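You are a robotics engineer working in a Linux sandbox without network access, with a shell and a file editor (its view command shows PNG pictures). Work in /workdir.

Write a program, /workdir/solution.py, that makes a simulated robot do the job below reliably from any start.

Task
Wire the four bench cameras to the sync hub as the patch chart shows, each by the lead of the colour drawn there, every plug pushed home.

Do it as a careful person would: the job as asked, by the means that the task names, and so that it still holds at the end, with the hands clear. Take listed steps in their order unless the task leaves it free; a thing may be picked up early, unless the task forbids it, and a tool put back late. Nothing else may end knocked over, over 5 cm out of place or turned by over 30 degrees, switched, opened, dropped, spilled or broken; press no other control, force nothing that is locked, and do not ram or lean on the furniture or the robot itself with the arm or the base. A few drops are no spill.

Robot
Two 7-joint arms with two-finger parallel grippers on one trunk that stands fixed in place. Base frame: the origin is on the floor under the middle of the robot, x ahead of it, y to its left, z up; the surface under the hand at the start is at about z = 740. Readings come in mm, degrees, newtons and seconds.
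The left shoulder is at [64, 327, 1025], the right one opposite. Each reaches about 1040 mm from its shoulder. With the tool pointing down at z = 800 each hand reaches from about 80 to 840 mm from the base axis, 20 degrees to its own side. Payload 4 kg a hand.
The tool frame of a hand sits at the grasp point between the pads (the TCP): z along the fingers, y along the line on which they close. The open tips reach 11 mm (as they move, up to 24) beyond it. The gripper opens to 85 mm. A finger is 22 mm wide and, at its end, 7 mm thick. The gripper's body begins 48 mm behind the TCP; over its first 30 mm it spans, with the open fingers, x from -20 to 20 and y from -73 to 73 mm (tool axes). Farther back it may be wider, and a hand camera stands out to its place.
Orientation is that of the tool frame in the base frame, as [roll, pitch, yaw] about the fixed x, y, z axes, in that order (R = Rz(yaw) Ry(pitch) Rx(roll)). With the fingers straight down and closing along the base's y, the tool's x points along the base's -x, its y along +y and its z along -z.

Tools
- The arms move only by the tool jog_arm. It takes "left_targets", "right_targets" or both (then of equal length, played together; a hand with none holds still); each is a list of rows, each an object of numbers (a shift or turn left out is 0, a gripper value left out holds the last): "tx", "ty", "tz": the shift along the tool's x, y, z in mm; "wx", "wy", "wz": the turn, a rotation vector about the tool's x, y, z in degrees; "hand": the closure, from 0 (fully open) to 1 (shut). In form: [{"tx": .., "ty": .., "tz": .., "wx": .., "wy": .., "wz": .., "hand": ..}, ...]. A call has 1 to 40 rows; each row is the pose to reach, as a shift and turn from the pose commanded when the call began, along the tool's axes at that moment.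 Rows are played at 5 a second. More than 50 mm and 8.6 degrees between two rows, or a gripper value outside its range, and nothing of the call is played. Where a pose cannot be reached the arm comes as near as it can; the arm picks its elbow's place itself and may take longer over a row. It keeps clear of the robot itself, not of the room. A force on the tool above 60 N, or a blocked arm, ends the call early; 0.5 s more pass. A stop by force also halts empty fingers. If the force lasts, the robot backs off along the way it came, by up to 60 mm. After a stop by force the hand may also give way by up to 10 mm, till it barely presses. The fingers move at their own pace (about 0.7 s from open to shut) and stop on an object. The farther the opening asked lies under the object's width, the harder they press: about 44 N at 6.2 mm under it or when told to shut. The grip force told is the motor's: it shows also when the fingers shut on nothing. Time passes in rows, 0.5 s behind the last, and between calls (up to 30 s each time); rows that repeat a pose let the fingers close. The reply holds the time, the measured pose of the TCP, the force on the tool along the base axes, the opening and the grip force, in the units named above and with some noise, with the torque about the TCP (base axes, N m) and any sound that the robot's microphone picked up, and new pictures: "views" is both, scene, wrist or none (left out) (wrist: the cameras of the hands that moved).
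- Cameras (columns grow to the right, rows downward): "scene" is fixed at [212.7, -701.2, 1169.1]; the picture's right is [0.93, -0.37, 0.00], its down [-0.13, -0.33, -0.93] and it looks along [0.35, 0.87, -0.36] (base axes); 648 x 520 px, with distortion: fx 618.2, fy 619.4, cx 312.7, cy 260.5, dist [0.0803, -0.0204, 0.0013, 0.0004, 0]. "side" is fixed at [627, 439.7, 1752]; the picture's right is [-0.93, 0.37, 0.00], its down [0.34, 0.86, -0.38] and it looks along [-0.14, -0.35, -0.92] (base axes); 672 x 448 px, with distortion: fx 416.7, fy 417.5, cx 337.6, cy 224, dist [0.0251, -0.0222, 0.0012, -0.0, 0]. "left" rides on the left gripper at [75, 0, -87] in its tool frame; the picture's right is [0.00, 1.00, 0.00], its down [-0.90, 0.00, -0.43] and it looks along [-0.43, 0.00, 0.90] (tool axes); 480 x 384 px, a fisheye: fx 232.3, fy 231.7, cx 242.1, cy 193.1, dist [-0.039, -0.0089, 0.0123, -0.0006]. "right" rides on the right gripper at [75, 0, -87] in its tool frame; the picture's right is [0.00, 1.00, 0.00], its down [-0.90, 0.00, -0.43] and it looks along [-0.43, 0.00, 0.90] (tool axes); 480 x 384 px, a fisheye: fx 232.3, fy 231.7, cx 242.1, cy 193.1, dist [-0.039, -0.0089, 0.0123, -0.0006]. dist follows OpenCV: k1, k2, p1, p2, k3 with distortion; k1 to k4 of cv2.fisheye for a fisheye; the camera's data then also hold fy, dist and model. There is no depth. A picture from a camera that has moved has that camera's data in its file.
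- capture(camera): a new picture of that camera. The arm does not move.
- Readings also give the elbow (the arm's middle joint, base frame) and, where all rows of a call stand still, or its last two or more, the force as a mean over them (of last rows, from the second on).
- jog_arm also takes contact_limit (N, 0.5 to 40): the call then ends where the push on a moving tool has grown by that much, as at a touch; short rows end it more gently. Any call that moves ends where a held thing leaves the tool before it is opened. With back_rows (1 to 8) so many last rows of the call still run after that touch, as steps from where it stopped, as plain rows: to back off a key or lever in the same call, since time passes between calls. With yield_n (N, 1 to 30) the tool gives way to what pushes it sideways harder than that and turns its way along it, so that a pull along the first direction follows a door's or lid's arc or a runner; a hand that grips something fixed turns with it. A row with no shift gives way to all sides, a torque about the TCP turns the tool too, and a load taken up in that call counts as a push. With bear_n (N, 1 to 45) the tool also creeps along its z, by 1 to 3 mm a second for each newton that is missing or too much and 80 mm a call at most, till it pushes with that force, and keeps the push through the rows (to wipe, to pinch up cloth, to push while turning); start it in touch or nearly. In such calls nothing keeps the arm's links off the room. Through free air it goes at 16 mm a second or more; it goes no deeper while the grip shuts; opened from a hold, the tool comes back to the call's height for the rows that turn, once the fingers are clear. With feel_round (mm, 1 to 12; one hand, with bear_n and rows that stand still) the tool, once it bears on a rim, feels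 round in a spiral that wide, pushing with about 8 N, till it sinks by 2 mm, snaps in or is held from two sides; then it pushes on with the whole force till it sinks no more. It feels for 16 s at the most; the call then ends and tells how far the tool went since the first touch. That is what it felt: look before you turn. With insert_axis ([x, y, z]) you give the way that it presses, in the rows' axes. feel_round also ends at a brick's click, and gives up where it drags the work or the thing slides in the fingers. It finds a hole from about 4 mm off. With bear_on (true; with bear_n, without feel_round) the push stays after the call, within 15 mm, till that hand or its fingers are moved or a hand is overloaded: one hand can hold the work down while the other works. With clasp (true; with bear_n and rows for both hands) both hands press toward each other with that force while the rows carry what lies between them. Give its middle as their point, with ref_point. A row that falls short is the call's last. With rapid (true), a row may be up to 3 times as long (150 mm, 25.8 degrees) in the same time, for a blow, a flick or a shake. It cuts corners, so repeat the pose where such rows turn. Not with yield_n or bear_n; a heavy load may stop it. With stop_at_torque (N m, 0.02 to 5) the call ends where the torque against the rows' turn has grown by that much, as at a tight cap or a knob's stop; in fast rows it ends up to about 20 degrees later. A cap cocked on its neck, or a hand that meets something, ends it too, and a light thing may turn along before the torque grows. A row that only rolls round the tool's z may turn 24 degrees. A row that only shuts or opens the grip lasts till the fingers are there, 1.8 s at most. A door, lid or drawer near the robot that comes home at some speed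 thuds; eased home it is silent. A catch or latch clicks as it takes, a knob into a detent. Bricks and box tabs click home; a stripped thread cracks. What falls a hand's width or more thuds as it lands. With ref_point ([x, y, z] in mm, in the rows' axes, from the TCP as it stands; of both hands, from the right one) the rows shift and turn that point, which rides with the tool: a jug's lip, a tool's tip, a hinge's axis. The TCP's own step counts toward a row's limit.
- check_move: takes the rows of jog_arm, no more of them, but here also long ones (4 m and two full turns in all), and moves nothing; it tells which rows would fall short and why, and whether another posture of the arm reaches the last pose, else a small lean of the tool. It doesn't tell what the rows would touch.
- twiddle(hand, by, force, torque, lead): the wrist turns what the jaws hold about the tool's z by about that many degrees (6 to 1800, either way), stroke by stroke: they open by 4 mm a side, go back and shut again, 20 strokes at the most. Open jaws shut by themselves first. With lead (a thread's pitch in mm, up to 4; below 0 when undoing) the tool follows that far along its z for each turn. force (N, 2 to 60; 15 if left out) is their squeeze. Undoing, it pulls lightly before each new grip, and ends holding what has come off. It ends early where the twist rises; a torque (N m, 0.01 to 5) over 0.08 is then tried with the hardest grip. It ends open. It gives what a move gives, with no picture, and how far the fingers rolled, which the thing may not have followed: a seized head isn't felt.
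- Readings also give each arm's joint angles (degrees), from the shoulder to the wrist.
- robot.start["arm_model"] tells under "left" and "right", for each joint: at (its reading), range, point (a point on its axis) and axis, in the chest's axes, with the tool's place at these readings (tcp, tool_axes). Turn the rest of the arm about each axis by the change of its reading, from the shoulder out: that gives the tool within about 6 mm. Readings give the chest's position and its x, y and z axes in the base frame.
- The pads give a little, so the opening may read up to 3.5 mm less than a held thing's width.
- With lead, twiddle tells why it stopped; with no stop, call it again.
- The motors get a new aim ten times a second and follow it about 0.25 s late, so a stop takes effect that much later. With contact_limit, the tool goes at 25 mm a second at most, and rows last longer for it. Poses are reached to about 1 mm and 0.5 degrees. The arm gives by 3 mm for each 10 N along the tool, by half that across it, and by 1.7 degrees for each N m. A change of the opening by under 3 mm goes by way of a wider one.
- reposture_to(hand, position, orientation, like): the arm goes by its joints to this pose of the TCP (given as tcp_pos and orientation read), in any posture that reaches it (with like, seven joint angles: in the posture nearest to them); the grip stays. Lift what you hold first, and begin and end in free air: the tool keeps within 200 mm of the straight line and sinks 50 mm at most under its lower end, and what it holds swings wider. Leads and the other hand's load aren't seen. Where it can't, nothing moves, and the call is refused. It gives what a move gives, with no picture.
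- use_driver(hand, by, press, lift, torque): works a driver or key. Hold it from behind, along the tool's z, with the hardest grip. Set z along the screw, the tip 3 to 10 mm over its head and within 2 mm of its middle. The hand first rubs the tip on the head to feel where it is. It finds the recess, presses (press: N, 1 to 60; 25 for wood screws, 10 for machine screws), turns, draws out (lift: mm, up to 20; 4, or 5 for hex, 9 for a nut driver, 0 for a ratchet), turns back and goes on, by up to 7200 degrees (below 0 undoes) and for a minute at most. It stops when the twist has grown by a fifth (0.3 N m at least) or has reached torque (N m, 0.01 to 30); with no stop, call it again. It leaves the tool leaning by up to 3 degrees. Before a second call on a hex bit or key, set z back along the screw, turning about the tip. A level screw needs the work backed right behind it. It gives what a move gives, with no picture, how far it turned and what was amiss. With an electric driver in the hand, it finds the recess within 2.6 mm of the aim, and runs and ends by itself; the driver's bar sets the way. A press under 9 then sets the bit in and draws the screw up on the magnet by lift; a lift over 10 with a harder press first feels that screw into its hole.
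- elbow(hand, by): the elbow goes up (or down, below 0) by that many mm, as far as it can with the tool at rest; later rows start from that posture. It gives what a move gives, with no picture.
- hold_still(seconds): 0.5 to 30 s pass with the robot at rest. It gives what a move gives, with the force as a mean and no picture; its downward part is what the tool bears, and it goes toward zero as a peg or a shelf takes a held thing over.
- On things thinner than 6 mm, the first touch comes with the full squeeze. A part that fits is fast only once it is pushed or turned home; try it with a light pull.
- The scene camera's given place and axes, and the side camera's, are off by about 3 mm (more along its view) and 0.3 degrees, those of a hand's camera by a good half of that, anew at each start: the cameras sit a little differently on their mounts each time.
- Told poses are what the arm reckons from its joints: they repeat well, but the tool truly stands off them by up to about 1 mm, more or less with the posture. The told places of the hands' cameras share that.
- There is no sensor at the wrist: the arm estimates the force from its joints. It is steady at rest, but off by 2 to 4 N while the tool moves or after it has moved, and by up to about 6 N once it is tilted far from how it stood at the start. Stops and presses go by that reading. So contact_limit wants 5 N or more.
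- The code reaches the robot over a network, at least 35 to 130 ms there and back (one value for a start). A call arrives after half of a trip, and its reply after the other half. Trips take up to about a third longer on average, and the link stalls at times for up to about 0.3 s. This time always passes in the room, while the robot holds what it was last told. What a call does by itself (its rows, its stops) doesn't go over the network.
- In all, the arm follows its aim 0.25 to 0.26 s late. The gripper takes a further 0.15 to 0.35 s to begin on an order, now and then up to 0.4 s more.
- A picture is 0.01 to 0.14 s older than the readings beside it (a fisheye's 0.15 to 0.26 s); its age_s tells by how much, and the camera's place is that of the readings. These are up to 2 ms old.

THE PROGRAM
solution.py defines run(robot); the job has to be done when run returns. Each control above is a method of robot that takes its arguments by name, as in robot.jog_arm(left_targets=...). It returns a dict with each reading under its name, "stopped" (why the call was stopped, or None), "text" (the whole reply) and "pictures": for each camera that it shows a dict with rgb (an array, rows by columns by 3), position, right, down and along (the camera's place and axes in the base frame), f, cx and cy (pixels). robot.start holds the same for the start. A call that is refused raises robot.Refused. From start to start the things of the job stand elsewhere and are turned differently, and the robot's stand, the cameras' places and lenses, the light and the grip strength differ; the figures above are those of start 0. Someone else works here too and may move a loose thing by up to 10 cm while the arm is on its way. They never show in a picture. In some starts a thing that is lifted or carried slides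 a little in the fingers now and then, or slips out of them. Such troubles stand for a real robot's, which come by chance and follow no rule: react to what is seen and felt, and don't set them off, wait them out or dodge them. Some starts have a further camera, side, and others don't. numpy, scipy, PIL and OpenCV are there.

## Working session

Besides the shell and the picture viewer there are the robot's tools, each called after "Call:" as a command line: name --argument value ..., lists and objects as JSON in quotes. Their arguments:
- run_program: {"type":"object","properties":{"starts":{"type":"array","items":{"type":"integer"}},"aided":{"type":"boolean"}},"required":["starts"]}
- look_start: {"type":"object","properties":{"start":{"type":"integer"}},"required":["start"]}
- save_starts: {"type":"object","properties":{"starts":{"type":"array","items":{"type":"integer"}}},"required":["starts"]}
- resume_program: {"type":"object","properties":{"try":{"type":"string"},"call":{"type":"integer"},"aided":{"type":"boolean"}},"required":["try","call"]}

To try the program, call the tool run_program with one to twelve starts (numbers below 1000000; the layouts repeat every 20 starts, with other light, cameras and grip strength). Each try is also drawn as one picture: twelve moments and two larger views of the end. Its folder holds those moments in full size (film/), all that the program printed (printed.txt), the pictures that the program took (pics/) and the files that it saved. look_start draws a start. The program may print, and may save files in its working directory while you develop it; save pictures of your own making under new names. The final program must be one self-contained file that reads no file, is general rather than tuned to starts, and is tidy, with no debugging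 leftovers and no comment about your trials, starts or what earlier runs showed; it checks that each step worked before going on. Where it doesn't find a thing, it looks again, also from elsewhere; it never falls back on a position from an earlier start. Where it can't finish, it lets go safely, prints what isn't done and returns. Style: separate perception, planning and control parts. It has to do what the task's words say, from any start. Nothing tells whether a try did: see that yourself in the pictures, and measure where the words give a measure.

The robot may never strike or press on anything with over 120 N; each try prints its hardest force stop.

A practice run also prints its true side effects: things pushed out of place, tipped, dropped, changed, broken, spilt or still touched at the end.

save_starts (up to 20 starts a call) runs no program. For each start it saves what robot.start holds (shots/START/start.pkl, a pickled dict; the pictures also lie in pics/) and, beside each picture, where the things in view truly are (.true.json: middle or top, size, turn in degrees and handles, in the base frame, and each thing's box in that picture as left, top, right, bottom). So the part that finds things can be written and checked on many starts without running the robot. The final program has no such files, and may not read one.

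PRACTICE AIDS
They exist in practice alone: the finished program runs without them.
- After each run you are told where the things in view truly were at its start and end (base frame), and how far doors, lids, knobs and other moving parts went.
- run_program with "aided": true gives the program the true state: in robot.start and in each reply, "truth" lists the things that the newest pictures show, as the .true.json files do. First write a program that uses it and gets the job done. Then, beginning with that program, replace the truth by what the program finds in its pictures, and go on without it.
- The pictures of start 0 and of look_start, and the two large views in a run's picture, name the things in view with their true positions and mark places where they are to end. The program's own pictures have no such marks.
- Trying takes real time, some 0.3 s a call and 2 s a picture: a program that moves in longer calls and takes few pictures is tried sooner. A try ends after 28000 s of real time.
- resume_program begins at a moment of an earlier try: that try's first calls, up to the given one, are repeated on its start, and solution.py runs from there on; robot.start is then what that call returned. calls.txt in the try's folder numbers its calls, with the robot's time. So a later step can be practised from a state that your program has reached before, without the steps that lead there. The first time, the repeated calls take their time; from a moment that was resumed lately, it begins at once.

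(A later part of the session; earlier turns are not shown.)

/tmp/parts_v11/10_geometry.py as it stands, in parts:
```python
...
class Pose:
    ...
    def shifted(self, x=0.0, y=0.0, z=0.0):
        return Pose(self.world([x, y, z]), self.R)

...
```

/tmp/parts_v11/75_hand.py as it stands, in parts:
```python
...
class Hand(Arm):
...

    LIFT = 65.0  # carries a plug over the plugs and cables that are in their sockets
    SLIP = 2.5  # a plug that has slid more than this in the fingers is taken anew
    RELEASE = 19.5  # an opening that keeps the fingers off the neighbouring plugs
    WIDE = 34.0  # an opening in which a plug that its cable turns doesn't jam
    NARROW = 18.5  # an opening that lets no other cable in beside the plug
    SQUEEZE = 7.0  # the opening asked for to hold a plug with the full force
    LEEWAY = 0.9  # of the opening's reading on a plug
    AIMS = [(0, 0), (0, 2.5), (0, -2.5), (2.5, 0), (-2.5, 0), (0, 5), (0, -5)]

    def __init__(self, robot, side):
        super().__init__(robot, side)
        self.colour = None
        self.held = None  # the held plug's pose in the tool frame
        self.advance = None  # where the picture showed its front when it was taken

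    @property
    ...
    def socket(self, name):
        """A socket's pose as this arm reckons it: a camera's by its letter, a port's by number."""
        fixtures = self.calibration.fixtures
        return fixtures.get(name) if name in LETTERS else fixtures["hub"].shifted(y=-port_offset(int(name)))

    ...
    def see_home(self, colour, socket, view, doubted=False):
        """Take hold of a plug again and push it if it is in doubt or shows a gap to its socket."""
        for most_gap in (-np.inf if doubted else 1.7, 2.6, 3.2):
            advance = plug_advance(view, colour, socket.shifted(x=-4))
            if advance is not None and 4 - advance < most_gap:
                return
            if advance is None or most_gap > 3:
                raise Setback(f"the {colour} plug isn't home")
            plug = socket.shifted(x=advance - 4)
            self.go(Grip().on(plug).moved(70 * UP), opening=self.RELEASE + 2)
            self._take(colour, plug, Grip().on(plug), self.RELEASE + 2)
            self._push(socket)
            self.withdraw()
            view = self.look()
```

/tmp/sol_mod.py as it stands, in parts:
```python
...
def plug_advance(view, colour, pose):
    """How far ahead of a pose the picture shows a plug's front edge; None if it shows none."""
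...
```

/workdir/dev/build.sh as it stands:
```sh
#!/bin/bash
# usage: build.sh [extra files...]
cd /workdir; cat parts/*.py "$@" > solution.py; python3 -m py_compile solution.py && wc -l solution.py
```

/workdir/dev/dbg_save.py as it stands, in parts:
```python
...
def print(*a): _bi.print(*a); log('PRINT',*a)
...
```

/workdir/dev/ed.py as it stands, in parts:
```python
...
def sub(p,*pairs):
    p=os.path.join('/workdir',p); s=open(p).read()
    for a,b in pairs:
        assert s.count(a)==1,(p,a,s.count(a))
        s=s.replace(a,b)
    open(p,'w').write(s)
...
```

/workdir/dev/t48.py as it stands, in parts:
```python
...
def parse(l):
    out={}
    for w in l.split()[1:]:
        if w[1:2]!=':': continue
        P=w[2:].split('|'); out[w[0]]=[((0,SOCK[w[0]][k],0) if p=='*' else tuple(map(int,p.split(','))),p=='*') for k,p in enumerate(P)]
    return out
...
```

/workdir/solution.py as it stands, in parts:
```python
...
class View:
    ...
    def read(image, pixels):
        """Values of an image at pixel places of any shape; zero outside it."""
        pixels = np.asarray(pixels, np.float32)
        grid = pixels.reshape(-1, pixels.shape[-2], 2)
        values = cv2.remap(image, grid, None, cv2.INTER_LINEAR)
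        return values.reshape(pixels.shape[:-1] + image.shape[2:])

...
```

```bash
cd /workdir/dev; cat > /tmp/e.py <<'E'
from ed import *
sub('parts/75_hand.py',("""        for most_gap in (-np.inf if doubted else 1.7, 2.6, 3.2):
            advance = plug_advance(view, colour, socket.shifted(x=-4))
            if advance is not None and 4 - advance < most_gap:
                return
            if advance is None or most_gap > 3:
""","""        for pushes, most_gap in enumerate(self.GAPS):
            advance = plug_advance(view, colour, socket.shifted(x=-4))
            if advance is not None and 4 - advance < most_gap and (pushes or not doubted):
                return
            if advance is None or most_gap == self.GAPS[-1]:
"""),
("""    AIMS = [""","""    GAPS = 1.7, 2.6, 4.0  # the most that a plug may seem to stand off its socket, and after each further push
    AIMS = ["""))
E
PYTHONPATH=$PYTHONPATH:. python3 /tmp/e.py; cd ..; cat parts/10_geometry.py; sed -n 1,125p parts/20_view.py
```

```text
"""Wire the bench cameras to the sync hub as the patch chart shows.

Lengths are in mm, angles in degrees, forces in N; places are in the base frame.
"""
import itertools
import math
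import re
from collections import Counter
from contextlib import suppress
from dataclasses import dataclass, replace
from functools import cached_property, lru_cache
from typing import NamedTuple

import cv2
import numpy as np
from scipy import ndimage
from scipy.optimize import least_squares, linear_sum_assignment
from scipy.sparse.csgraph import minimum_spanning_tree
from scipy.spatial import cKDTree
from scipy.spatial.transform import Rotation

# ======================================================================================
# Geometry and the sizes of the parts
# ======================================================================================

UP = np.array([0.0, 0.0, 1.0])
SIDES = {"left": 1, "right": -1}
TABLE_Z = 740.0
BENCH_DEPTH = 300.0  # from the fronts of the fixtures to the table's near edge

SOCKET_HEIGHT = 41.7
SOCKET_Z = TABLE_Z + SOCKET_HEIGHT
PORT_COUNT, PORT_PITCH, PORT_SIZE = 6, 34.0, (12.8, 8.8)
FRAME_OUTER, FRAME_INNER = (25.8, 22.6), (18.4, 15.0)  # white frame round a camera's socket
LETTERS = "ABCD"
HUES = {"red": 2.0, "yellow": 48.0, "green": 134.0, "blue": 221.0}

# A plug's frame: origin in the middle of the body's front, x toward the nose, z up.
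BODY_LENGTH, BODY_WIDTH, BODY_HEIGHT = 25.0, 15.0, 13.0
NOSE_LENGTH, BOOT_LENGTH, CABLE_RADIUS = 14.0, 14.0, 2.3
CABLE_LENGTH = 440.0  # between the boots
LEAD_LENGTH = CABLE_LENGTH + 2 * (BODY_LENGTH + BOOT_LENGTH)

CAMERA_IN_TOOL = np.array([75.0, 0.0, -87.0])
FINGER_REACH, FINGER_WIDTH, FINGER_THICKNESS, FULL_OPENING = 24.3, 22.0, 7.0, 85.0


def unit(v):
    v = np.asarray(v, float)
    return v / (np.linalg.norm(v, axis=-1, keepdims=True) + 1e-12)


def wrap(angle):
    return (angle + 180.0) % 360.0 - 180.0


def put(values, index, value):
    return (*values[:index], value, *values[index + 1:])


def turn(axes, angles):
    return Rotation.from_euler(axes, angles, degrees=True).as_matrix()


@dataclass
class Pose:
    """A place and the axes (columns) of a frame."""

    p: np.ndarray
    R: np.ndarray

    @staticmethod
    def level(p, yaw=0.0):
        return Pose(np.array(p, float), turn("z", yaw))

    @property
    def yaw(self):
        return float(np.degrees(np.arctan2(-self.R[0, 1], self.R[1, 1])))

    def __matmul__(self, other):
        return Pose(self.world(other.p), self.R @ other.R)

    def inverse(self):
        return Pose(-self.p @ self.R, self.R.T)

    def world(self, points):
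        return np.asarray(points, float) @ self.R.T + self.p

    def local(self, points):
        return (np.asarray(points, float) - self.p) @ self.R

    def shifted(self, x=0.0, y=0.0, z=0.0):
        return Pose(self.world([x, y, z]), self.R)

    def moved(self, by):
        return Pose(self.p + by, self.R)

    def gap(self, other):
        """Distance and angle to another pose."""
        angle = Rotation.from_matrix(self.R.T @ other.R).magnitude()
        return float(np.linalg.norm(self.p - other.p)), float(np.degrees(angle))

    def toward(self, other, share):
        spin = Rotation.from_matrix(self.R.T @ other.R).as_rotvec()
        return Pose(self.p + share * (other.p - self.p),
                    self.R @ Rotation.from_rotvec(share * spin).as_matrix())


def tool_axes(yaw, tilt):
    """Fingers down, leaning forward by tilt; the hand's camera looks toward yaw."""
    return turn("z", yaw) @ turn("y", 180.0 - tilt)


def tool_for_camera(place, yaw, tilt):
    """The tool pose that puts the hand's camera at a place."""
    axes = tool_axes(yaw, tilt)
    return Pose(np.asarray(place, float) - axes @ CAMERA_IN_TOOL, axes)


def box_corners(xs, ys, zs):
    return np.array(list(itertools.product(xs, ys, zs)), float)


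# ======================================================================================
# Perception: pictures
# ======================================================================================


class View:
    """One picture with its camera model; a hand's picture knows what the gripper hides."""

    def __init__(self, picture, tool=None, opening=FULL_OPENING):
        self.rgb = np.asarray(picture["rgb"], np.uint8)
        self.gray = self.rgb.astype(np.float32).mean(axis=2)
        u, _, vt = np.linalg.svd(np.array([picture[k] for k in ("right", "down", "along")], float))
        self.told = Pose(np.array(picture["position"], float), (u @ vt).T)
        self.pose = self.told
        self.focal = np.array([picture["f"], picture.get("fy", picture["f"])], float)
        self.centre = np.array([picture["cx"], picture["cy"]], float) - 0.5
        self.dist = np.array(picture.get("dist", np.zeros(5)), float)
        self.fisheye = picture.get("model") == "fisheye"
        self.tool = tool
        rows, cols = np.indices(self.gray.shape)
        radius = np.hypot(cols - self.centre[0], rows - self.centre[1]) / self.focal[0]
        self.inside = ((radius < 1.02) | (not self.fisheye)).astype(np.float32)
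        self.clear = self._clear_part(opening)

    def correct(self, mount):
        """Apply the camera's mounting error: a shift and a turn in its own axes."""
        spin = Rotation.from_rotvec(mount[3:], degrees=True).as_matrix()
        self.pose = self.told @ Pose(np.asarray(mount[:3], float), spin)
        return self

    def project(self, points):
        q = self.pose.local(points)
        x, y, z = q[..., 0], q[..., 1], q[..., 2]
        if self.fisheye:
            radius = np.hypot(x, y) + 1e-9
            angle = np.minimum(np.arctan2(radius, z), 1.5)
            scale = angle * np.polyval([*self.dist[3::-1], 1.0], angle * angle) / radius
            a, b = x * scale, y * scale
        else:
            k1, k2, p1, p2, k3 = self.dist
            x, y = (np.clip(v / np.maximum(z, 1e-3), -1.5, 1.5) for v in (x, y))
            r2 = x * x + y * y
            gain = 1 + r2 * (k1 + r2 * (k2 + r2 * k3))
            a = x * gain + 2 * p1 * x * y + p2 * (r2 + 2 * x * x)
            b = y * gain + 2 * p2 * x * y + p1 * (r2 + 2 * y * y)
        return np.stack([a, b], axis=-1) * self.focal + self.centre

    @cached_property
    def _tint(self):
        """Hue, chroma and brightness, with the grey of the room taken as white."""
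        rgb = cv2.GaussianBlur(self.rgb.astype(np.float32), None, 0.6)
        lit = rgb[(self.clear > 0) & (rgb.max(axis=2) < 252)]
        grey = np.median(lit[lit.mean(axis=1) >= np.percentile(lit.mean(axis=1), 40)], axis=0)
        hue, saturation, value = cv2.split(cv2.cvtColor(rgb / grey, cv2.COLOR_RGB2HSV))
        return hue, saturation * value, value

    def chroma(self, colour):
        """How much of a colour each pixel holds; unlike saturation it mixes evenly at edges."""
        hue, chroma, _ = self._tint
        return chroma * np.clip((30 - np.abs(wrap(hue - HUES[colour]))) / 12, 0, 1)

    def mask(self, colour):
        """From 0 to 1: whether a pixel has a colour, in light or in shade."""
        middle = 0.19 if colour == "green" else 0.31
        return np.clip((self.chroma(colour) / (self._tint[2] + 0.1) - middle) / 0.2 + 0.5, 0, 1)

    def other_leads(self, colour):
        return sum(self.mask(other) for other in HUES if other != colour)

    @staticmethod
    def read(image, pixels):
        """Values of an image at pixel places of any shape; zero outside it."""
        pixels = np.asarray(pixels, np.float32)
        grid = pixels.reshape(-1, pixels.shape[-2], 2)
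        values = cv2.remap(image, grid, None, cv2.INTER_LINEAR)
        return values.reshape(pixels.shape[:-1] + image.shape[2:])

    def sample(self, image, points):
        """Values of an image at points in the room, and whether the camera sees them."""
        pixels = self.project(points)
        return self.read(image, pixels), self.read(self.clear, pixels) > 0.99

    def _clear_part(self, opening):
        clear = self.inside.copy()
        if self.tool is not None:
            for corners in gripper_parts(opening):
                edges = np.linspace(corners[:, None], corners[None], 5).reshape(-1, 3)
                hull = cv2.convexHull(self.project(self.tool.world(edges)).astype(np.int32))
                cv2.fillConvexPoly(clear, hull, 0.0)
        return clear


def gripper_parts(opening):
    """Convex pieces, in the tool frame, that enclose the gripper as its camera sees it."""
    half = opening / 2
    tip = FINGER_REACH + 3.0 - 13.0 * (opening / FULL_OPENING) ** 2
    parts = [box_corners((-40, 40), (-45, 45), (-110, -70)),
             box_corners((-22, 22), (-40, 40), (-80, -47))]
    for sign in (1, -1):
        pad = box_corners((-13, 13), (half - 2.5, half + 18), (tip - 45, tip))
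        link = np.vstack([box_corners((-22, 22), (half - 2.5, half + 36), (tip - 50, tip - 36)),
                          box_corners((-22, 22), (4, 75), (-80, -52))])
        parts += [pad * [1, sign, 1], link * [1, sign, 1]]
    return parts


@dataclass
class Edges:
    """Points on the edges of a thing, each with the edge's way and a step to its bright side."""

    points: np.ndarray
    along: np.ndarray
    bright: np.ndarray

    @staticmethod
    def of(lines, spacing=2.0):
        """From lines given as (one end, other end, step to the bright side)."""
        rows = []
        for a, b, bright in np.array(lines, float):
            count = max(2, round(np.linalg.norm(b - a) / spacing))
            rows += [(p, unit(b - a), unit(bright)) for p in np.linspace(a, b, count)]
        return Edges(*np.array(rows).transpose(1, 0, 2))
```

```bash
cd /workdir/dev; ./build.sh; cd ..; awk 'length>120{print FILENAME": "FNR}' solution.py; python3 -m pyflakes solution.py 2>&1 | head; python3 - <<'E'
import re,ast,collections
s=open('/workdir/solution.py').read(); t=ast.parse(s)
names=set()
for n in ast.walk(t):
    if isinstance(n,(ast.FunctionDef,ast.ClassDef)): names.add(n.name)
    if isinstance(n,ast.Name) and isinstance(n.ctx,ast.Store): names.add(n.id)
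    if isinstance(n,ast.Attribute) and isinstance(n.ctx,ast.Store): names.add(n.attr)
    if isinstance(n,ast.alias): names.add((n.asname or n.name))
c=collections.Counter(re.findall(r'\w+',s))
print('used once:',[n for n in names if c[n]<2])
print('blank runs:',[s[:m.start()].count('\n') for m in re.finditer(r'\n{4,}',s)])
print([s[:m.start()].count('\n') for m in re.finditer(r'[^\n]\n{1,2}# =====.*\n# \w',s)])
E
grep -n "^# [A-Z]" solution.py; grep -n "open(\|pickle\|truth\|print(" solution.py; cd dev; ./build.sh dev/dbg_save.py; rm -rf /tmp/parts_v12; cp -r ../parts /tmp/parts_v12
```

```text
2183 solution.py
python3.13: No module named pyflakes
used once: ['__matmul__']
blank runs: [451, 1823]
[19, 277]
23:# Geometry and the sizes of the parts
38:# A plug's frame: origin in the middle of the body's front, x toward the nose, z up.
125:# Perception: pictures
281:# Perception: the hub, the cameras and the chart
480:# Perception: how a hand's camera sits, and where the sockets are for that hand
566:# Perception: the leads
824:# Planning: reach and grips
916:# Planning: how two leads lie on one another
1028:# Planning: the order of the moves
1381:# Planning: freeing a plug by its cable
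1484:# Control: one arm
1615:# Control: handling a plug
1829:# Control: the job
1756:            print(f"Setback: {setback}.")
2098:                print(f"Setback: {setback}.")
2116:            print(f"Setback: {setback}.")
2158:                        print(f"Setback: {setback}.")
2179:        print(f"Giving up: {reason}.")
2183:    print("Not done: " + ", ".join(undone) + "." if undone else "All four cameras are wired as the chart shows.")
2249 solution.py
```

Call:
run_program --starts '[202,203,207,208,210,211,213,214,215,219,225,237]'

```text
start 202: the program ran to its end; ended at 419 s after 279 calls; force stops 0; side effects: none; picture: runs/034_start202/film.png
truly, at the start (base frame, mm): yellow patch lead middle [430.0, 35.0, 743.0]; yellow plug middle [528.0, 103.0, 746.0], turned -62.0 degrees; yellow plug middle [566.0, 32.0, 746.0], turned -62.0 degrees; red patch lead middle [319.0, -311.0, 741.0]; red plug middle [427.0, -240.0, 746.0], turned -75.0 degrees; red plug middle [448.0, -317.0, 746.0], turned -75.0 degrees; green patch lead middle [343.0, 305.0, 742.0]; green plug middle [473.0, 310.0, 746.0], turned -106.0 degrees; green plug middle [451.0, 233.0, 746.0], turned -106.0 degrees; blue patch lead middle [364.0, -89.0, 743.0]; blue plug middle [488.0, -52.0, 746.0], turned -91.0 degrees; blue plug middle [486.0, -132.0, 746.0], turned -91.0 degrees; patch chart middle [863.0, -102.0, 918.0], turned -93.0 degrees
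truly, at the end (base frame, mm): yellow patch lead middle [490.0, 150.0, 756.0]; yellow plug middle [597.0, 290.0, 782.0], turned -90.0 degrees; yellow plug middle [596.0, -3.0, 782.0], turned -90.0 degrees; red patch lead middle [481.0, 49.0, 758.0]; red plug middle [597.0, 170.0, 782.0], turned -90.0 degrees; red plug middle [596.0, -71.0, 782.0], turned -90.0 degrees; green patch lead middle [481.0, -99.0, 757.0]; green plug middle [597.0, 30.0, 782.0], turned -90.0 degrees; green plug middle [596.0, -210.0, 782.0], turned -90.0 degrees; blue patch lead middle [488.0, -180.0, 759.0]; blue plug middle [596.0, -37.0, 782.0], turned -90.0 degrees; blue plug middle [596.0, -330.0, 781.0], turned -90.0 degrees
All four cameras are wired as the chart shows.

start 203: the program ran to its end; ended at 423 s after 263 calls; force stops 0; side effects: none; picture: runs/034_start203/film.png
truly, at the start (base frame, mm): yellow patch lead middle [355.0, -39.0, 744.0]; yellow plug middle [455.0, 44.0, 746.0], turned -68.0 degrees; yellow plug middle [484.0, -32.0, 746.0], turned -69.0 degrees; red patch lead middle [313.0, -324.0, 743.0]; red plug middle [425.0, -259.0, 746.0], turned -78.0 degrees; red plug middle [441.0, -337.0, 746.0], turned -78.0 degrees; green patch lead middle [375.0, 374.0, 743.0]; green plug middle [499.0, 337.0, 746.0], turned -124.0 degrees; green plug middle [454.0, 271.0, 746.0], turned -124.0 degrees; blue patch lead middle [374.0, -176.0, 743.0]; blue plug middle [483.0, -108.0, 746.0], turned -77.0 degrees; blue plug middle [503.0, -185.0, 746.0], turned -76.0 degrees; patch chart middle [829.0, 27.0, 918.0], turned -96.0 degrees
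truly, at the end (base frame, mm): yellow patch lead middle [440.0, 143.0, 757.0]; yellow plug middle [547.0, 290.0, 782.0], turned -90.0 degrees; yellow plug middle [546.0, -3.0, 782.0], turned -90.0 degrees; red patch lead middle [431.0, 52.0, 758.0]; red plug middle [547.0, 170.0, 782.0], turned -90.0 degrees; red plug middle [546.0, -71.0, 782.0], turned -90.0 degrees; green patch lead middle [431.0, -88.0, 758.0]; green plug middle [546.0, 31.0, 782.0], turned -90.0 degrees; green plug middle [546.0, -210.0, 782.0], turned -90.0 degrees; blue patch lead middle [440.0, -184.0, 757.0]; blue plug middle [546.0, -37.0, 782.0], turned -90.0 degrees; blue plug middle [546.0, -330.0, 782.0], turned -90.0 degrees
All four cameras are wired as the chart shows.

start 207: the program ran to its end; ended at 435 s after 274 calls; force stops 0; side effects: none; picture: runs/034_start207/film.png
truly, at the start (base frame, mm): yellow patch lead middle [316.0, 32.0, 743.0]; yellow plug middle [433.0, 86.0, 746.0], turned -83.0 degrees; yellow plug middle [443.0, 6.0, 746.0], turned -83.0 degrees; red patch lead middle [360.0, -404.0, 743.0]; red plug middle [462.0, -324.0, 746.0], turned -70.0 degrees; red plug middle [490.0, -399.0, 746.0], turned -70.0 degrees; green patch lead middle [366.0, 182.0, 743.0]; green plug middle [489.0, 222.0, 746.0], turned -90.0 degrees; green plug middle [489.0, 142.0, 746.0], turned -90.0 degrees; blue patch lead middle [365.0, -187.0, 743.0]; blue plug middle [478.0, -125.0, 746.0], turned -79.0 degrees; blue plug middle [493.0, -204.0, 746.0], turned -79.0 degrees; patch chart middle [783.0, -93.0, 918.0], turned -90.0 degrees
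truly, at the end (base frame, mm): yellow patch lead middle [439.0, 143.0, 756.0]; yellow plug middle [546.0, 290.0, 782.0], turned -90.0 degrees; yellow plug middle [546.0, -3.0, 782.0], turned -90.0 degrees; red patch lead middle [431.0, 46.0, 759.0]; red plug middle [547.0, 170.0, 782.0], turned -90.0 degrees; red plug middle [546.0, -71.0, 782.0], turned -90.0 degrees; green patch lead middle [431.0, -88.0, 758.0]; green plug middle [547.0, 31.0, 782.0], turned -90.0 degrees; green plug middle [546.0, -210.0, 782.0], turned -91.0 degrees; blue patch lead middle [440.0, -184.0, 757.0]; blue plug middle [546.0, -37.0, 782.0], turned -90.0 degrees; blue plug middle [547.0, -330.0, 782.0], turned -90.0 degrees; patch chart middle [783.0, -93.0, 918.0], turned -90.0 degrees
All four cameras are wired as the chart shows.

start 208: the program ran to its end; ended at 376 s after 237 calls; force stops 0; side effects: none; picture: runs/034_start208/film.png
truly, at the start (base frame, mm): yellow patch lead middle [428.0, 35.0, 743.0]; yellow plug middle [553.0, 67.0, 746.0], turned -94.0 degrees; yellow plug middle [548.0, -13.0, 746.0], turned -94.0 degrees; red patch lead middle [462.0, -436.0, 743.0]; red plug middle [543.0, -335.0, 746.0], turned -56.0 degrees; red plug middle [587.0, -401.0, 746.0], turned -56.0 degrees; green patch lead middle [364.0, 312.0, 743.0]; green plug middle [487.0, 272.0, 746.0], turned -126.0 degrees; green plug middle [440.0, 208.0, 746.0], turned -126.0 degrees; blue patch lead middle [430.0, -138.0, 743.0]; blue plug middle [534.0, -60.0, 746.0], turned -71.0 degrees; blue plug middle [560.0, -136.0, 746.0], turned -71.0 degrees
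truly, at the end (base frame, mm): yellow patch lead middle [489.0, 143.0, 756.0]; yellow plug middle [596.0, 290.0, 782.0], turned -90.0 degrees; yellow plug middle [596.0, -3.0, 782.0], turned -90.0 degrees; red patch lead middle [481.0, 50.0, 758.0]; red plug middle [596.0, 170.0, 782.0], turned -90.0 degrees; red plug middle [597.0, -71.0, 782.0], turned -90.0 degrees; green patch lead middle [482.0, -98.0, 757.0]; green plug middle [596.0, 31.0, 782.0], turned -90.0 degrees; green plug middle [596.0, -210.0, 782.0], turned -90.0 degrees; blue patch lead middle [488.0, -181.0, 760.0]; blue plug middle [596.0, -37.0, 782.0], turned -90.0 degrees; blue plug middle [597.0, -330.0, 782.0], turned -90.0 degrees
All four cameras are wired as the chart shows.

start 210: the program ran to its end; ended at 406 s after 260 calls; force stops 0; side effects: none; picture: runs/034_start210/film.png
truly, at the start (base frame, mm): yellow patch lead middle [480.0, 181.0, 743.0]; yellow plug middle [605.0, 213.0, 746.0], turned -93.0 degrees; yellow plug middle [601.0, 133.0, 746.0], turned -94.0 degrees; red patch lead middle [439.0, -289.0, 743.0]; red plug middle [559.0, -240.0, 746.0], turned -86.0 degrees; red plug middle [565.0, -320.0, 746.0], turned -86.0 degrees; green patch lead middle [377.0, 322.0, 741.0]; green plug middle [504.0, 347.0, 746.0], turned -97.0 degrees; green plug middle [495.0, 268.0, 746.0], turned -97.0 degrees; blue patch lead middle [404.0, 45.0, 743.0]; blue plug middle [527.0, 17.0, 746.0], turned -121.0 degrees; blue plug middle [495.0, -51.0, 746.0], turned -120.0 degrees
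truly, at the end (base frame, mm): yellow patch lead middle [540.0, 193.0, 756.0]; yellow plug middle [647.0, 340.0, 782.0], turned -90.0 degrees; yellow plug middle [646.0, 47.0, 782.0], turned -90.0 degrees; red patch lead middle [531.0, 100.0, 759.0]; red plug middle [647.0, 220.0, 782.0], turned -90.0 degrees; red plug middle [646.0, -21.0, 782.0], turned -90.0 degrees; green patch lead middle [535.0, -63.0, 759.0]; green plug middle [646.0, 81.0, 782.0], turned -90.0 degrees; green plug middle [646.0, -161.0, 782.0], turned -87.0 degrees; blue patch lead middle [539.0, -125.0, 759.0]; blue plug middle [646.0, 12.0, 782.0], turned -90.0 degrees; blue plug middle [646.0, -280.0, 782.0], turned -90.0 degrees; patch chart middle [900.0, 111.0, 918.0], turned -92.0 degrees
Setback: the left hand was stopped: stopped in row 9 (left hand): the held thing left the tool; the commanded pose is now the measured one.
All four cameras are wired as the chart shows.

start 211: the program ran to its end; ended at 426 s after 291 calls; force stops 0; side effects: none; picture: runs/034_start211/film.png
truly, at the start (base frame, mm): yellow patch lead middle [493.0, 144.0, 743.0]; yellow plug middle [619.0, 174.0, 746.0], turned -94.0 degrees; yellow plug middle [613.0, 94.0, 746.0], turned -94.0 degrees; red patch lead middle [518.0, -278.0, 743.0]; red plug middle [622.0, -201.0, 746.0], turned -71.0 degrees; red plug middle [647.0, -277.0, 746.0], turned -71.0 degrees; green patch lead middle [440.0, 377.0, 742.0]; green plug middle [566.0, 345.0, 746.0], turned -122.0 degrees; green plug middle [523.0, 277.0, 746.0], turned -122.0 degrees; blue patch lead middle [543.0, -99.0, 743.0]; blue plug middle [644.0, -18.0, 746.0], turned -69.0 degrees; blue plug middle [672.0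, -92.0, 746.0], turned -69.0 degrees
truly, at the end (base frame, mm): yellow patch lead middle [590.0, 193.0, 757.0]; yellow plug middle [697.0, 340.0, 782.0], turned -90.0 degrees; yellow plug middle [697.0, 47.0, 782.0], turned -90.0 degrees; red patch lead middle [581.0, 99.0, 758.0]; red plug middle [697.0, 219.0, 782.0], turned -90.0 degrees; red plug middle [696.0, -21.0, 782.0], turned -90.0 degrees; green patch lead middle [582.0, -47.0, 757.0]; green plug middle [697.0, 80.0, 782.0], turned -90.0 degrees; green plug middle [696.0, -160.0, 782.0], turned -90.0 degrees; blue patch lead middle [588.0, -131.0, 759.0]; blue plug middle [696.0, 12.0, 782.0], turned -90.0 degrees; blue plug middle [696.0, -280.0, 782.0], turned -90.0 degrees
All four cameras are wired as the chart shows.

start 213: the program ran to its end; ended at 395 s after 244 calls; force stops 0; side effects: none; picture: runs/034_start213/film.png
truly, at the start (base frame, mm): yellow patch lead middle [433.0, 78.0, 743.0]; yellow plug middle [528.0, 166.0, 746.0], turned -65.0 degrees; yellow plug middle [562.0, 93.0, 746.0], turned -65.0 degrees; red patch lead middle [477.0, -175.0, 743.0]; red plug middle [591.0, -113.0, 746.0], turned -80.0 degrees; red plug middle [605.0, -192.0, 746.0], turned -80.0 degrees; green patch lead middle [437.0, 379.0, 743.0]; green plug middle [565.0, 357.0, 746.0], turned -118.0 degrees; green plug middle [528.0, 286.0, 746.0], turned -118.0 degrees; blue patch lead middle [475.0, 57.0, 746.0]; blue plug middle [609.0, 39.0, 746.0], turned -115.0 degrees; blue plug middle [574.0, -33.0, 746.0], turned -115.0 degrees; patch chart middle [894.0, -33.0, 918.0], turned -82.0 degrees
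truly, at the end (base frame, mm): yellow patch lead middle [538.0, 237.0, 759.0]; yellow plug middle [647.0, 390.0, 782.0], turned -90.0 degrees; yellow plug middle [646.0, 97.0, 782.0], turned -90.0 degrees; red patch lead middle [534.0, 169.0, 759.0]; red plug middle [647.0, 270.0, 782.0], turned -90.0 degrees; red plug middle [646.0, 29.0, 782.0], turned -92.0 degrees; green patch lead middle [530.0, 9.0, 760.0]; green plug middle [646.0, 130.0, 782.0], turned -90.0 degrees; green plug middle [646.0, -110.0, 782.0], turned -90.0 degrees; blue patch lead middle [535.0, -84.0, 759.0]; blue plug middle [646.0, 62.0, 782.0], turned -90.0 degrees; blue plug middle [646.0, -230.0, 782.0], turned -90.0 degrees; patch chart middle [894.0, -33.0, 918.0], turned -82.0 degrees
All four cameras are wired as the chart shows.

start 214: the program ran to its end; ended at 436 s after 261 calls; force stops 0; side effects: none; picture: runs/034_start214/film.png
truly, at the start (base frame, mm): yellow patch lead middle [317.0, 52.0, 744.0]; yellow plug middle [428.0, 116.0, 746.0], turned -79.0 degrees; yellow plug middle [449.0, 34.0, 746.0], turned -81.0 degrees; red patch lead middle [315.0, -360.0, 743.0]; red plug middle [412.0, -287.0, 746.0], turned -72.0 degrees; red plug middle [454.0, -363.0, 746.0], turned -79.0 degrees; green patch lead middle [294.0, 198.0, 743.0]; green plug middle [415.0, 252.0, 746.0], turned -83.0 degrees; green plug middle [418.0, 174.0, 746.0], turned -84.0 degrees; blue patch lead middle [328.0, -176.0, 743.0]; blue plug middle [446.0, -126.0, 746.0], turned -84.0 degrees; blue plug middle [453.0, -205.0, 746.0], turned -89.0 degrees; patch chart middle [776.0, 27.0, 918.0], turned -95.0 degrees
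truly, at the end (base frame, mm): yellow patch lead middle [389.0, 93.0, 756.0]; yellow plug middle [497.0, 240.0, 782.0], turned -90.0 degrees; yellow plug middle [496.0, -53.0, 782.0], turned -90.0 degrees; red patch lead middle [381.0, 1.0, 759.0]; red plug middle [497.0, 120.0, 782.0], turned -90.0 degrees; red plug middle [496.0, -121.0, 782.0], turned -90.0 degrees; green patch lead middle [382.0, -148.0, 757.0]; green plug middle [497.0, -19.0, 782.0], turned -90.0 degrees; green plug middle [496.0, -260.0, 782.0], turned -90.0 degrees; blue patch lead middle [388.0, -231.0, 759.0]; blue plug middle [496.0, -87.0, 782.0], turned -90.0 degrees; blue plug middle [496.0, -380.0, 781.0], turned -90.0 degrees
All four cameras are wired as the chart shows.

start 215: the program ran to its end; ended at 414 s after 278 calls; force stops 0; side effects: none; picture: runs/034_start215/film.png
truly, at the start (base frame, mm): yellow patch lead middle [358.0, 100.0, 743.0]; yellow plug middle [468.0, 168.0, 746.0], turned -77.0 degrees; yellow plug middle [487.0, 90.0, 746.0], turned -77.0 degrees; red patch lead middle [380.0, -323.0, 743.0]; red plug middle [484.0, -246.0, 746.0], turned -71.0 degrees; red plug middle [510.0, -322.0, 746.0], turned -71.0 degrees; green patch lead middle [302.0, 311.0, 743.0]; green plug middle [430.0, 329.0, 746.0], turned -100.0 degrees; green plug middle [416.0, 250.0, 746.0], turned -100.0 degrees; blue patch lead middle [368.0, -73.0, 743.0]; blue plug middle [495.0, -94.0, 746.0], turned -117.0 degrees; blue plug middle [459.0, -165.0, 746.0], turned -117.0 degrees; patch chart middle [804.0, 16.0, 918.0], turned -88.0 degrees
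truly, at the end (base frame, mm): yellow patch lead middle [440.0, 143.0, 757.0]; yellow plug middle [547.0, 290.0, 782.0], turned -90.0 degrees; yellow plug middle [546.0, -3.0, 782.0], turned -90.0 degrees; red patch lead middle [431.0, 49.0, 759.0]; red plug middle [546.0, 169.0, 783.0], turned -89.0 degrees; red plug middle [546.0, -71.0, 782.0], turned -90.0 degrees; green patch lead middle [431.0, -99.0, 758.0]; green plug middle [546.0, 30.0, 782.0], turned -89.0 degrees; green plug middle [546.0, -210.0, 782.0], turned -90.0 degrees; blue patch lead middle [438.0, -181.0, 761.0]; blue plug middle [546.0, -38.0, 782.0], turned -90.0 degrees; blue plug middle [546.0, -330.0, 782.0], turned -90.0 degrees
All four cameras are wired as the chart shows.

start 219: the program ran to its end; ended at 513 s after 318 calls; force stops 0; side effects: none; picture: runs/034_start219/film.png
truly, at the start (base frame, mm): yellow patch lead middle [481.0, 126.0, 743.0]; yellow plug middle [610.0, 133.0, 746.0], turned -105.0 degrees; yellow plug middle [590.0, 56.0, 746.0], turned -105.0 degrees; red patch lead middle [472.0, -286.0, 743.0]; red plug middle [611.0, -273.0, 746.0], turned -126.0 degrees; red plug middle [565.0, -339.0, 746.0], turned -126.0 degrees; green patch lead middle [466.0, 291.0, 743.0]; green plug middle [593.0, 318.0, 746.0], turned -96.0 degrees; green plug middle [584.0, 238.0, 746.0], turned -96.0 degrees; blue patch lead middle [426.0, -163.0, 743.0]; blue plug middle [551.0, -130.0, 746.0], turned -93.0 degrees; blue plug middle [546.0, -210.0, 746.0], turned -93.0 degrees
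truly, at the end (base frame, mm): yellow patch lead middle [539.0, 95.0, 758.0]; yellow plug middle [646.0, 240.0, 782.0], turned -90.0 degrees; yellow plug middle [646.0, -53.0, 782.0], turned -90.0 degrees; red patch lead middle [534.0, -24.0, 760.0]; red plug middle [646.0, 120.0, 782.0], turned -90.0 degrees; red plug middle [646.0, -121.0, 782.0], turned -90.0 degrees; green patch lead middle [531.0, -141.0, 759.0]; green plug middle [646.0, -19.0, 782.0], turned -91.0 degrees; green plug middle [647.0, -260.0, 782.0], turned -90.0 degrees; blue patch lead middle [540.0, -233.0, 756.0]; blue plug middle [646.0, -87.0, 782.0], turned -90.0 degrees; blue plug middle [646.0, -380.0, 782.0], turned -90.0 degrees
All four cameras are wired as the chart shows.

start 225: the program ran to its end; ended at 470 s after 299 calls; force stops 0; side effects: none; picture: runs/034_start225/film.png
truly, at the start (base frame, mm): yellow patch lead middle [320.0, -71.0, 743.0]; yellow plug middle [418.0, 14.0, 746.0], turned -67.0 degrees; yellow plug middle [449.0, -60.0, 746.0], turned -67.0 degrees; red patch lead middle [271.0, -323.0, 743.0]; red plug middle [400.0, -323.0, 746.0], turned -106.0 degrees; red plug middle [376.0, -399.0, 746.0], turned -109.0 degrees; green patch lead middle [319.0, 221.0, 743.0]; green plug middle [434.0, 281.0, 746.0], turned -80.0 degrees; green plug middle [448.0, 202.0, 746.0], turned -80.0 degrees; blue patch lead middle [306.0, -166.0, 744.0]; blue plug middle [409.0, -112.0, 747.0], turned -86.0 degrees; blue plug middle [449.0, -198.0, 746.0], turned -89.0 degrees; patch chart middle [747.0, -43.0, 918.0], turned -88.0 degrees
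truly, at the end (base frame, mm): yellow patch lead middle [390.0, 93.0, 757.0]; yellow plug middle [497.0, 240.0, 782.0], turned -90.0 degrees; yellow plug middle [496.0, -53.0, 782.0], turned -90.0 degrees; red patch lead middle [381.0, 0.0, 758.0]; red plug middle [497.0, 120.0, 782.0], turned -90.0 degrees; red plug middle [496.0, -121.0, 782.0], turned -90.0 degrees; green patch lead middle [381.0, -147.0, 757.0]; green plug middle [497.0, -19.0, 782.0], turned -90.0 degrees; green plug middle [496.0, -260.0, 782.0], turned -90.0 degrees; blue patch lead middle [388.0, -231.0, 760.0]; blue plug middle [496.0, -87.0, 782.0], turned -90.0 degrees; blue plug middle [496.0, -380.0, 782.0], turned -90.0 degrees
All four cameras are wired as the chart shows.

start 237: the program ran to its end; ended at 476 s after 309 calls; force stops 0; side effects: none; picture: runs/034_start237/film.png
truly, at the start (base frame, mm): yellow patch lead middle [390.0, 52.0, 743.0]; yellow plug middle [516.0, 83.0, 746.0], turned -94.0 degrees; yellow plug middle [510.0, 3.0, 746.0], turned -94.0 degrees; red patch lead middle [409.0, -240.0, 744.0]; red plug middle [538.0, -270.0, 746.0], turned -120.0 degrees; red plug middle [489.0, -341.0, 746.0], turned -123.0 degrees; green patch lead middle [433.0, 315.0, 743.0]; green plug middle [562.0, 299.0, 746.0], turned -115.0 degrees; green plug middle [528.0, 226.0, 746.0], turned -115.0 degrees; blue patch lead middle [378.0, -174.0, 743.0]; blue plug middle [471.0, -84.0, 746.0], turned -65.0 degrees; blue plug middle [505.0, -153.0, 747.0], turned -66.0 degrees; patch chart middle [866.0, -126.0, 918.0], turned -100.0 degrees
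truly, at the end (base frame, mm): yellow patch lead middle [488.0, 89.0, 759.0]; yellow plug middle [597.0, 240.0, 782.0], turned -90.0 degrees; yellow plug middle [596.0, -53.0, 782.0], turned -90.0 degrees; red patch lead middle [482.0, 6.0, 757.0]; red plug middle [596.0, 119.0, 782.0], turned -90.0 degrees; red plug middle [596.0, -121.0, 782.0], turned -90.0 degrees; green patch lead middle [481.0, -140.0, 759.0]; green plug middle [596.0, -20.0, 782.0], turned -90.0 degrees; green plug middle [596.0, -260.0, 782.0], turned -90.0 degrees; blue patch lead middle [490.0, -234.0, 757.0]; blue plug middle [596.0, -88.0, 782.0], turned -90.0 degrees; blue plug middle [596.0, -380.0, 782.0], turned -90.0 degrees
All four cameras are wired as the chart shows.
```

```bash
cd /workdir; cat dev/build.sh; wc -l parts/*.py; diff -r parts /tmp/parts_v12 && echo same
```

```text
#!/bin/bash
# usage: build.sh [extra files...]
cd /workdir; cat parts/*.py "$@" > solution.py; python3 -m py_compile solution.py && wc -l solution.py
   122 parts/10_geometry.py
   156 parts/20_view.py
   175 parts/30_fixtures.py
   109 parts/40_calib.py
   258 parts/50_leads.py
    92 parts/60_plan.py
   112 parts/63_pair.py
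   353 parts/65_order.py
   103 parts/67_tug.py
   131 parts/70_arm.py
   214 parts/75_hand.py
   358 parts/80_job.py
  2183 total
same
```

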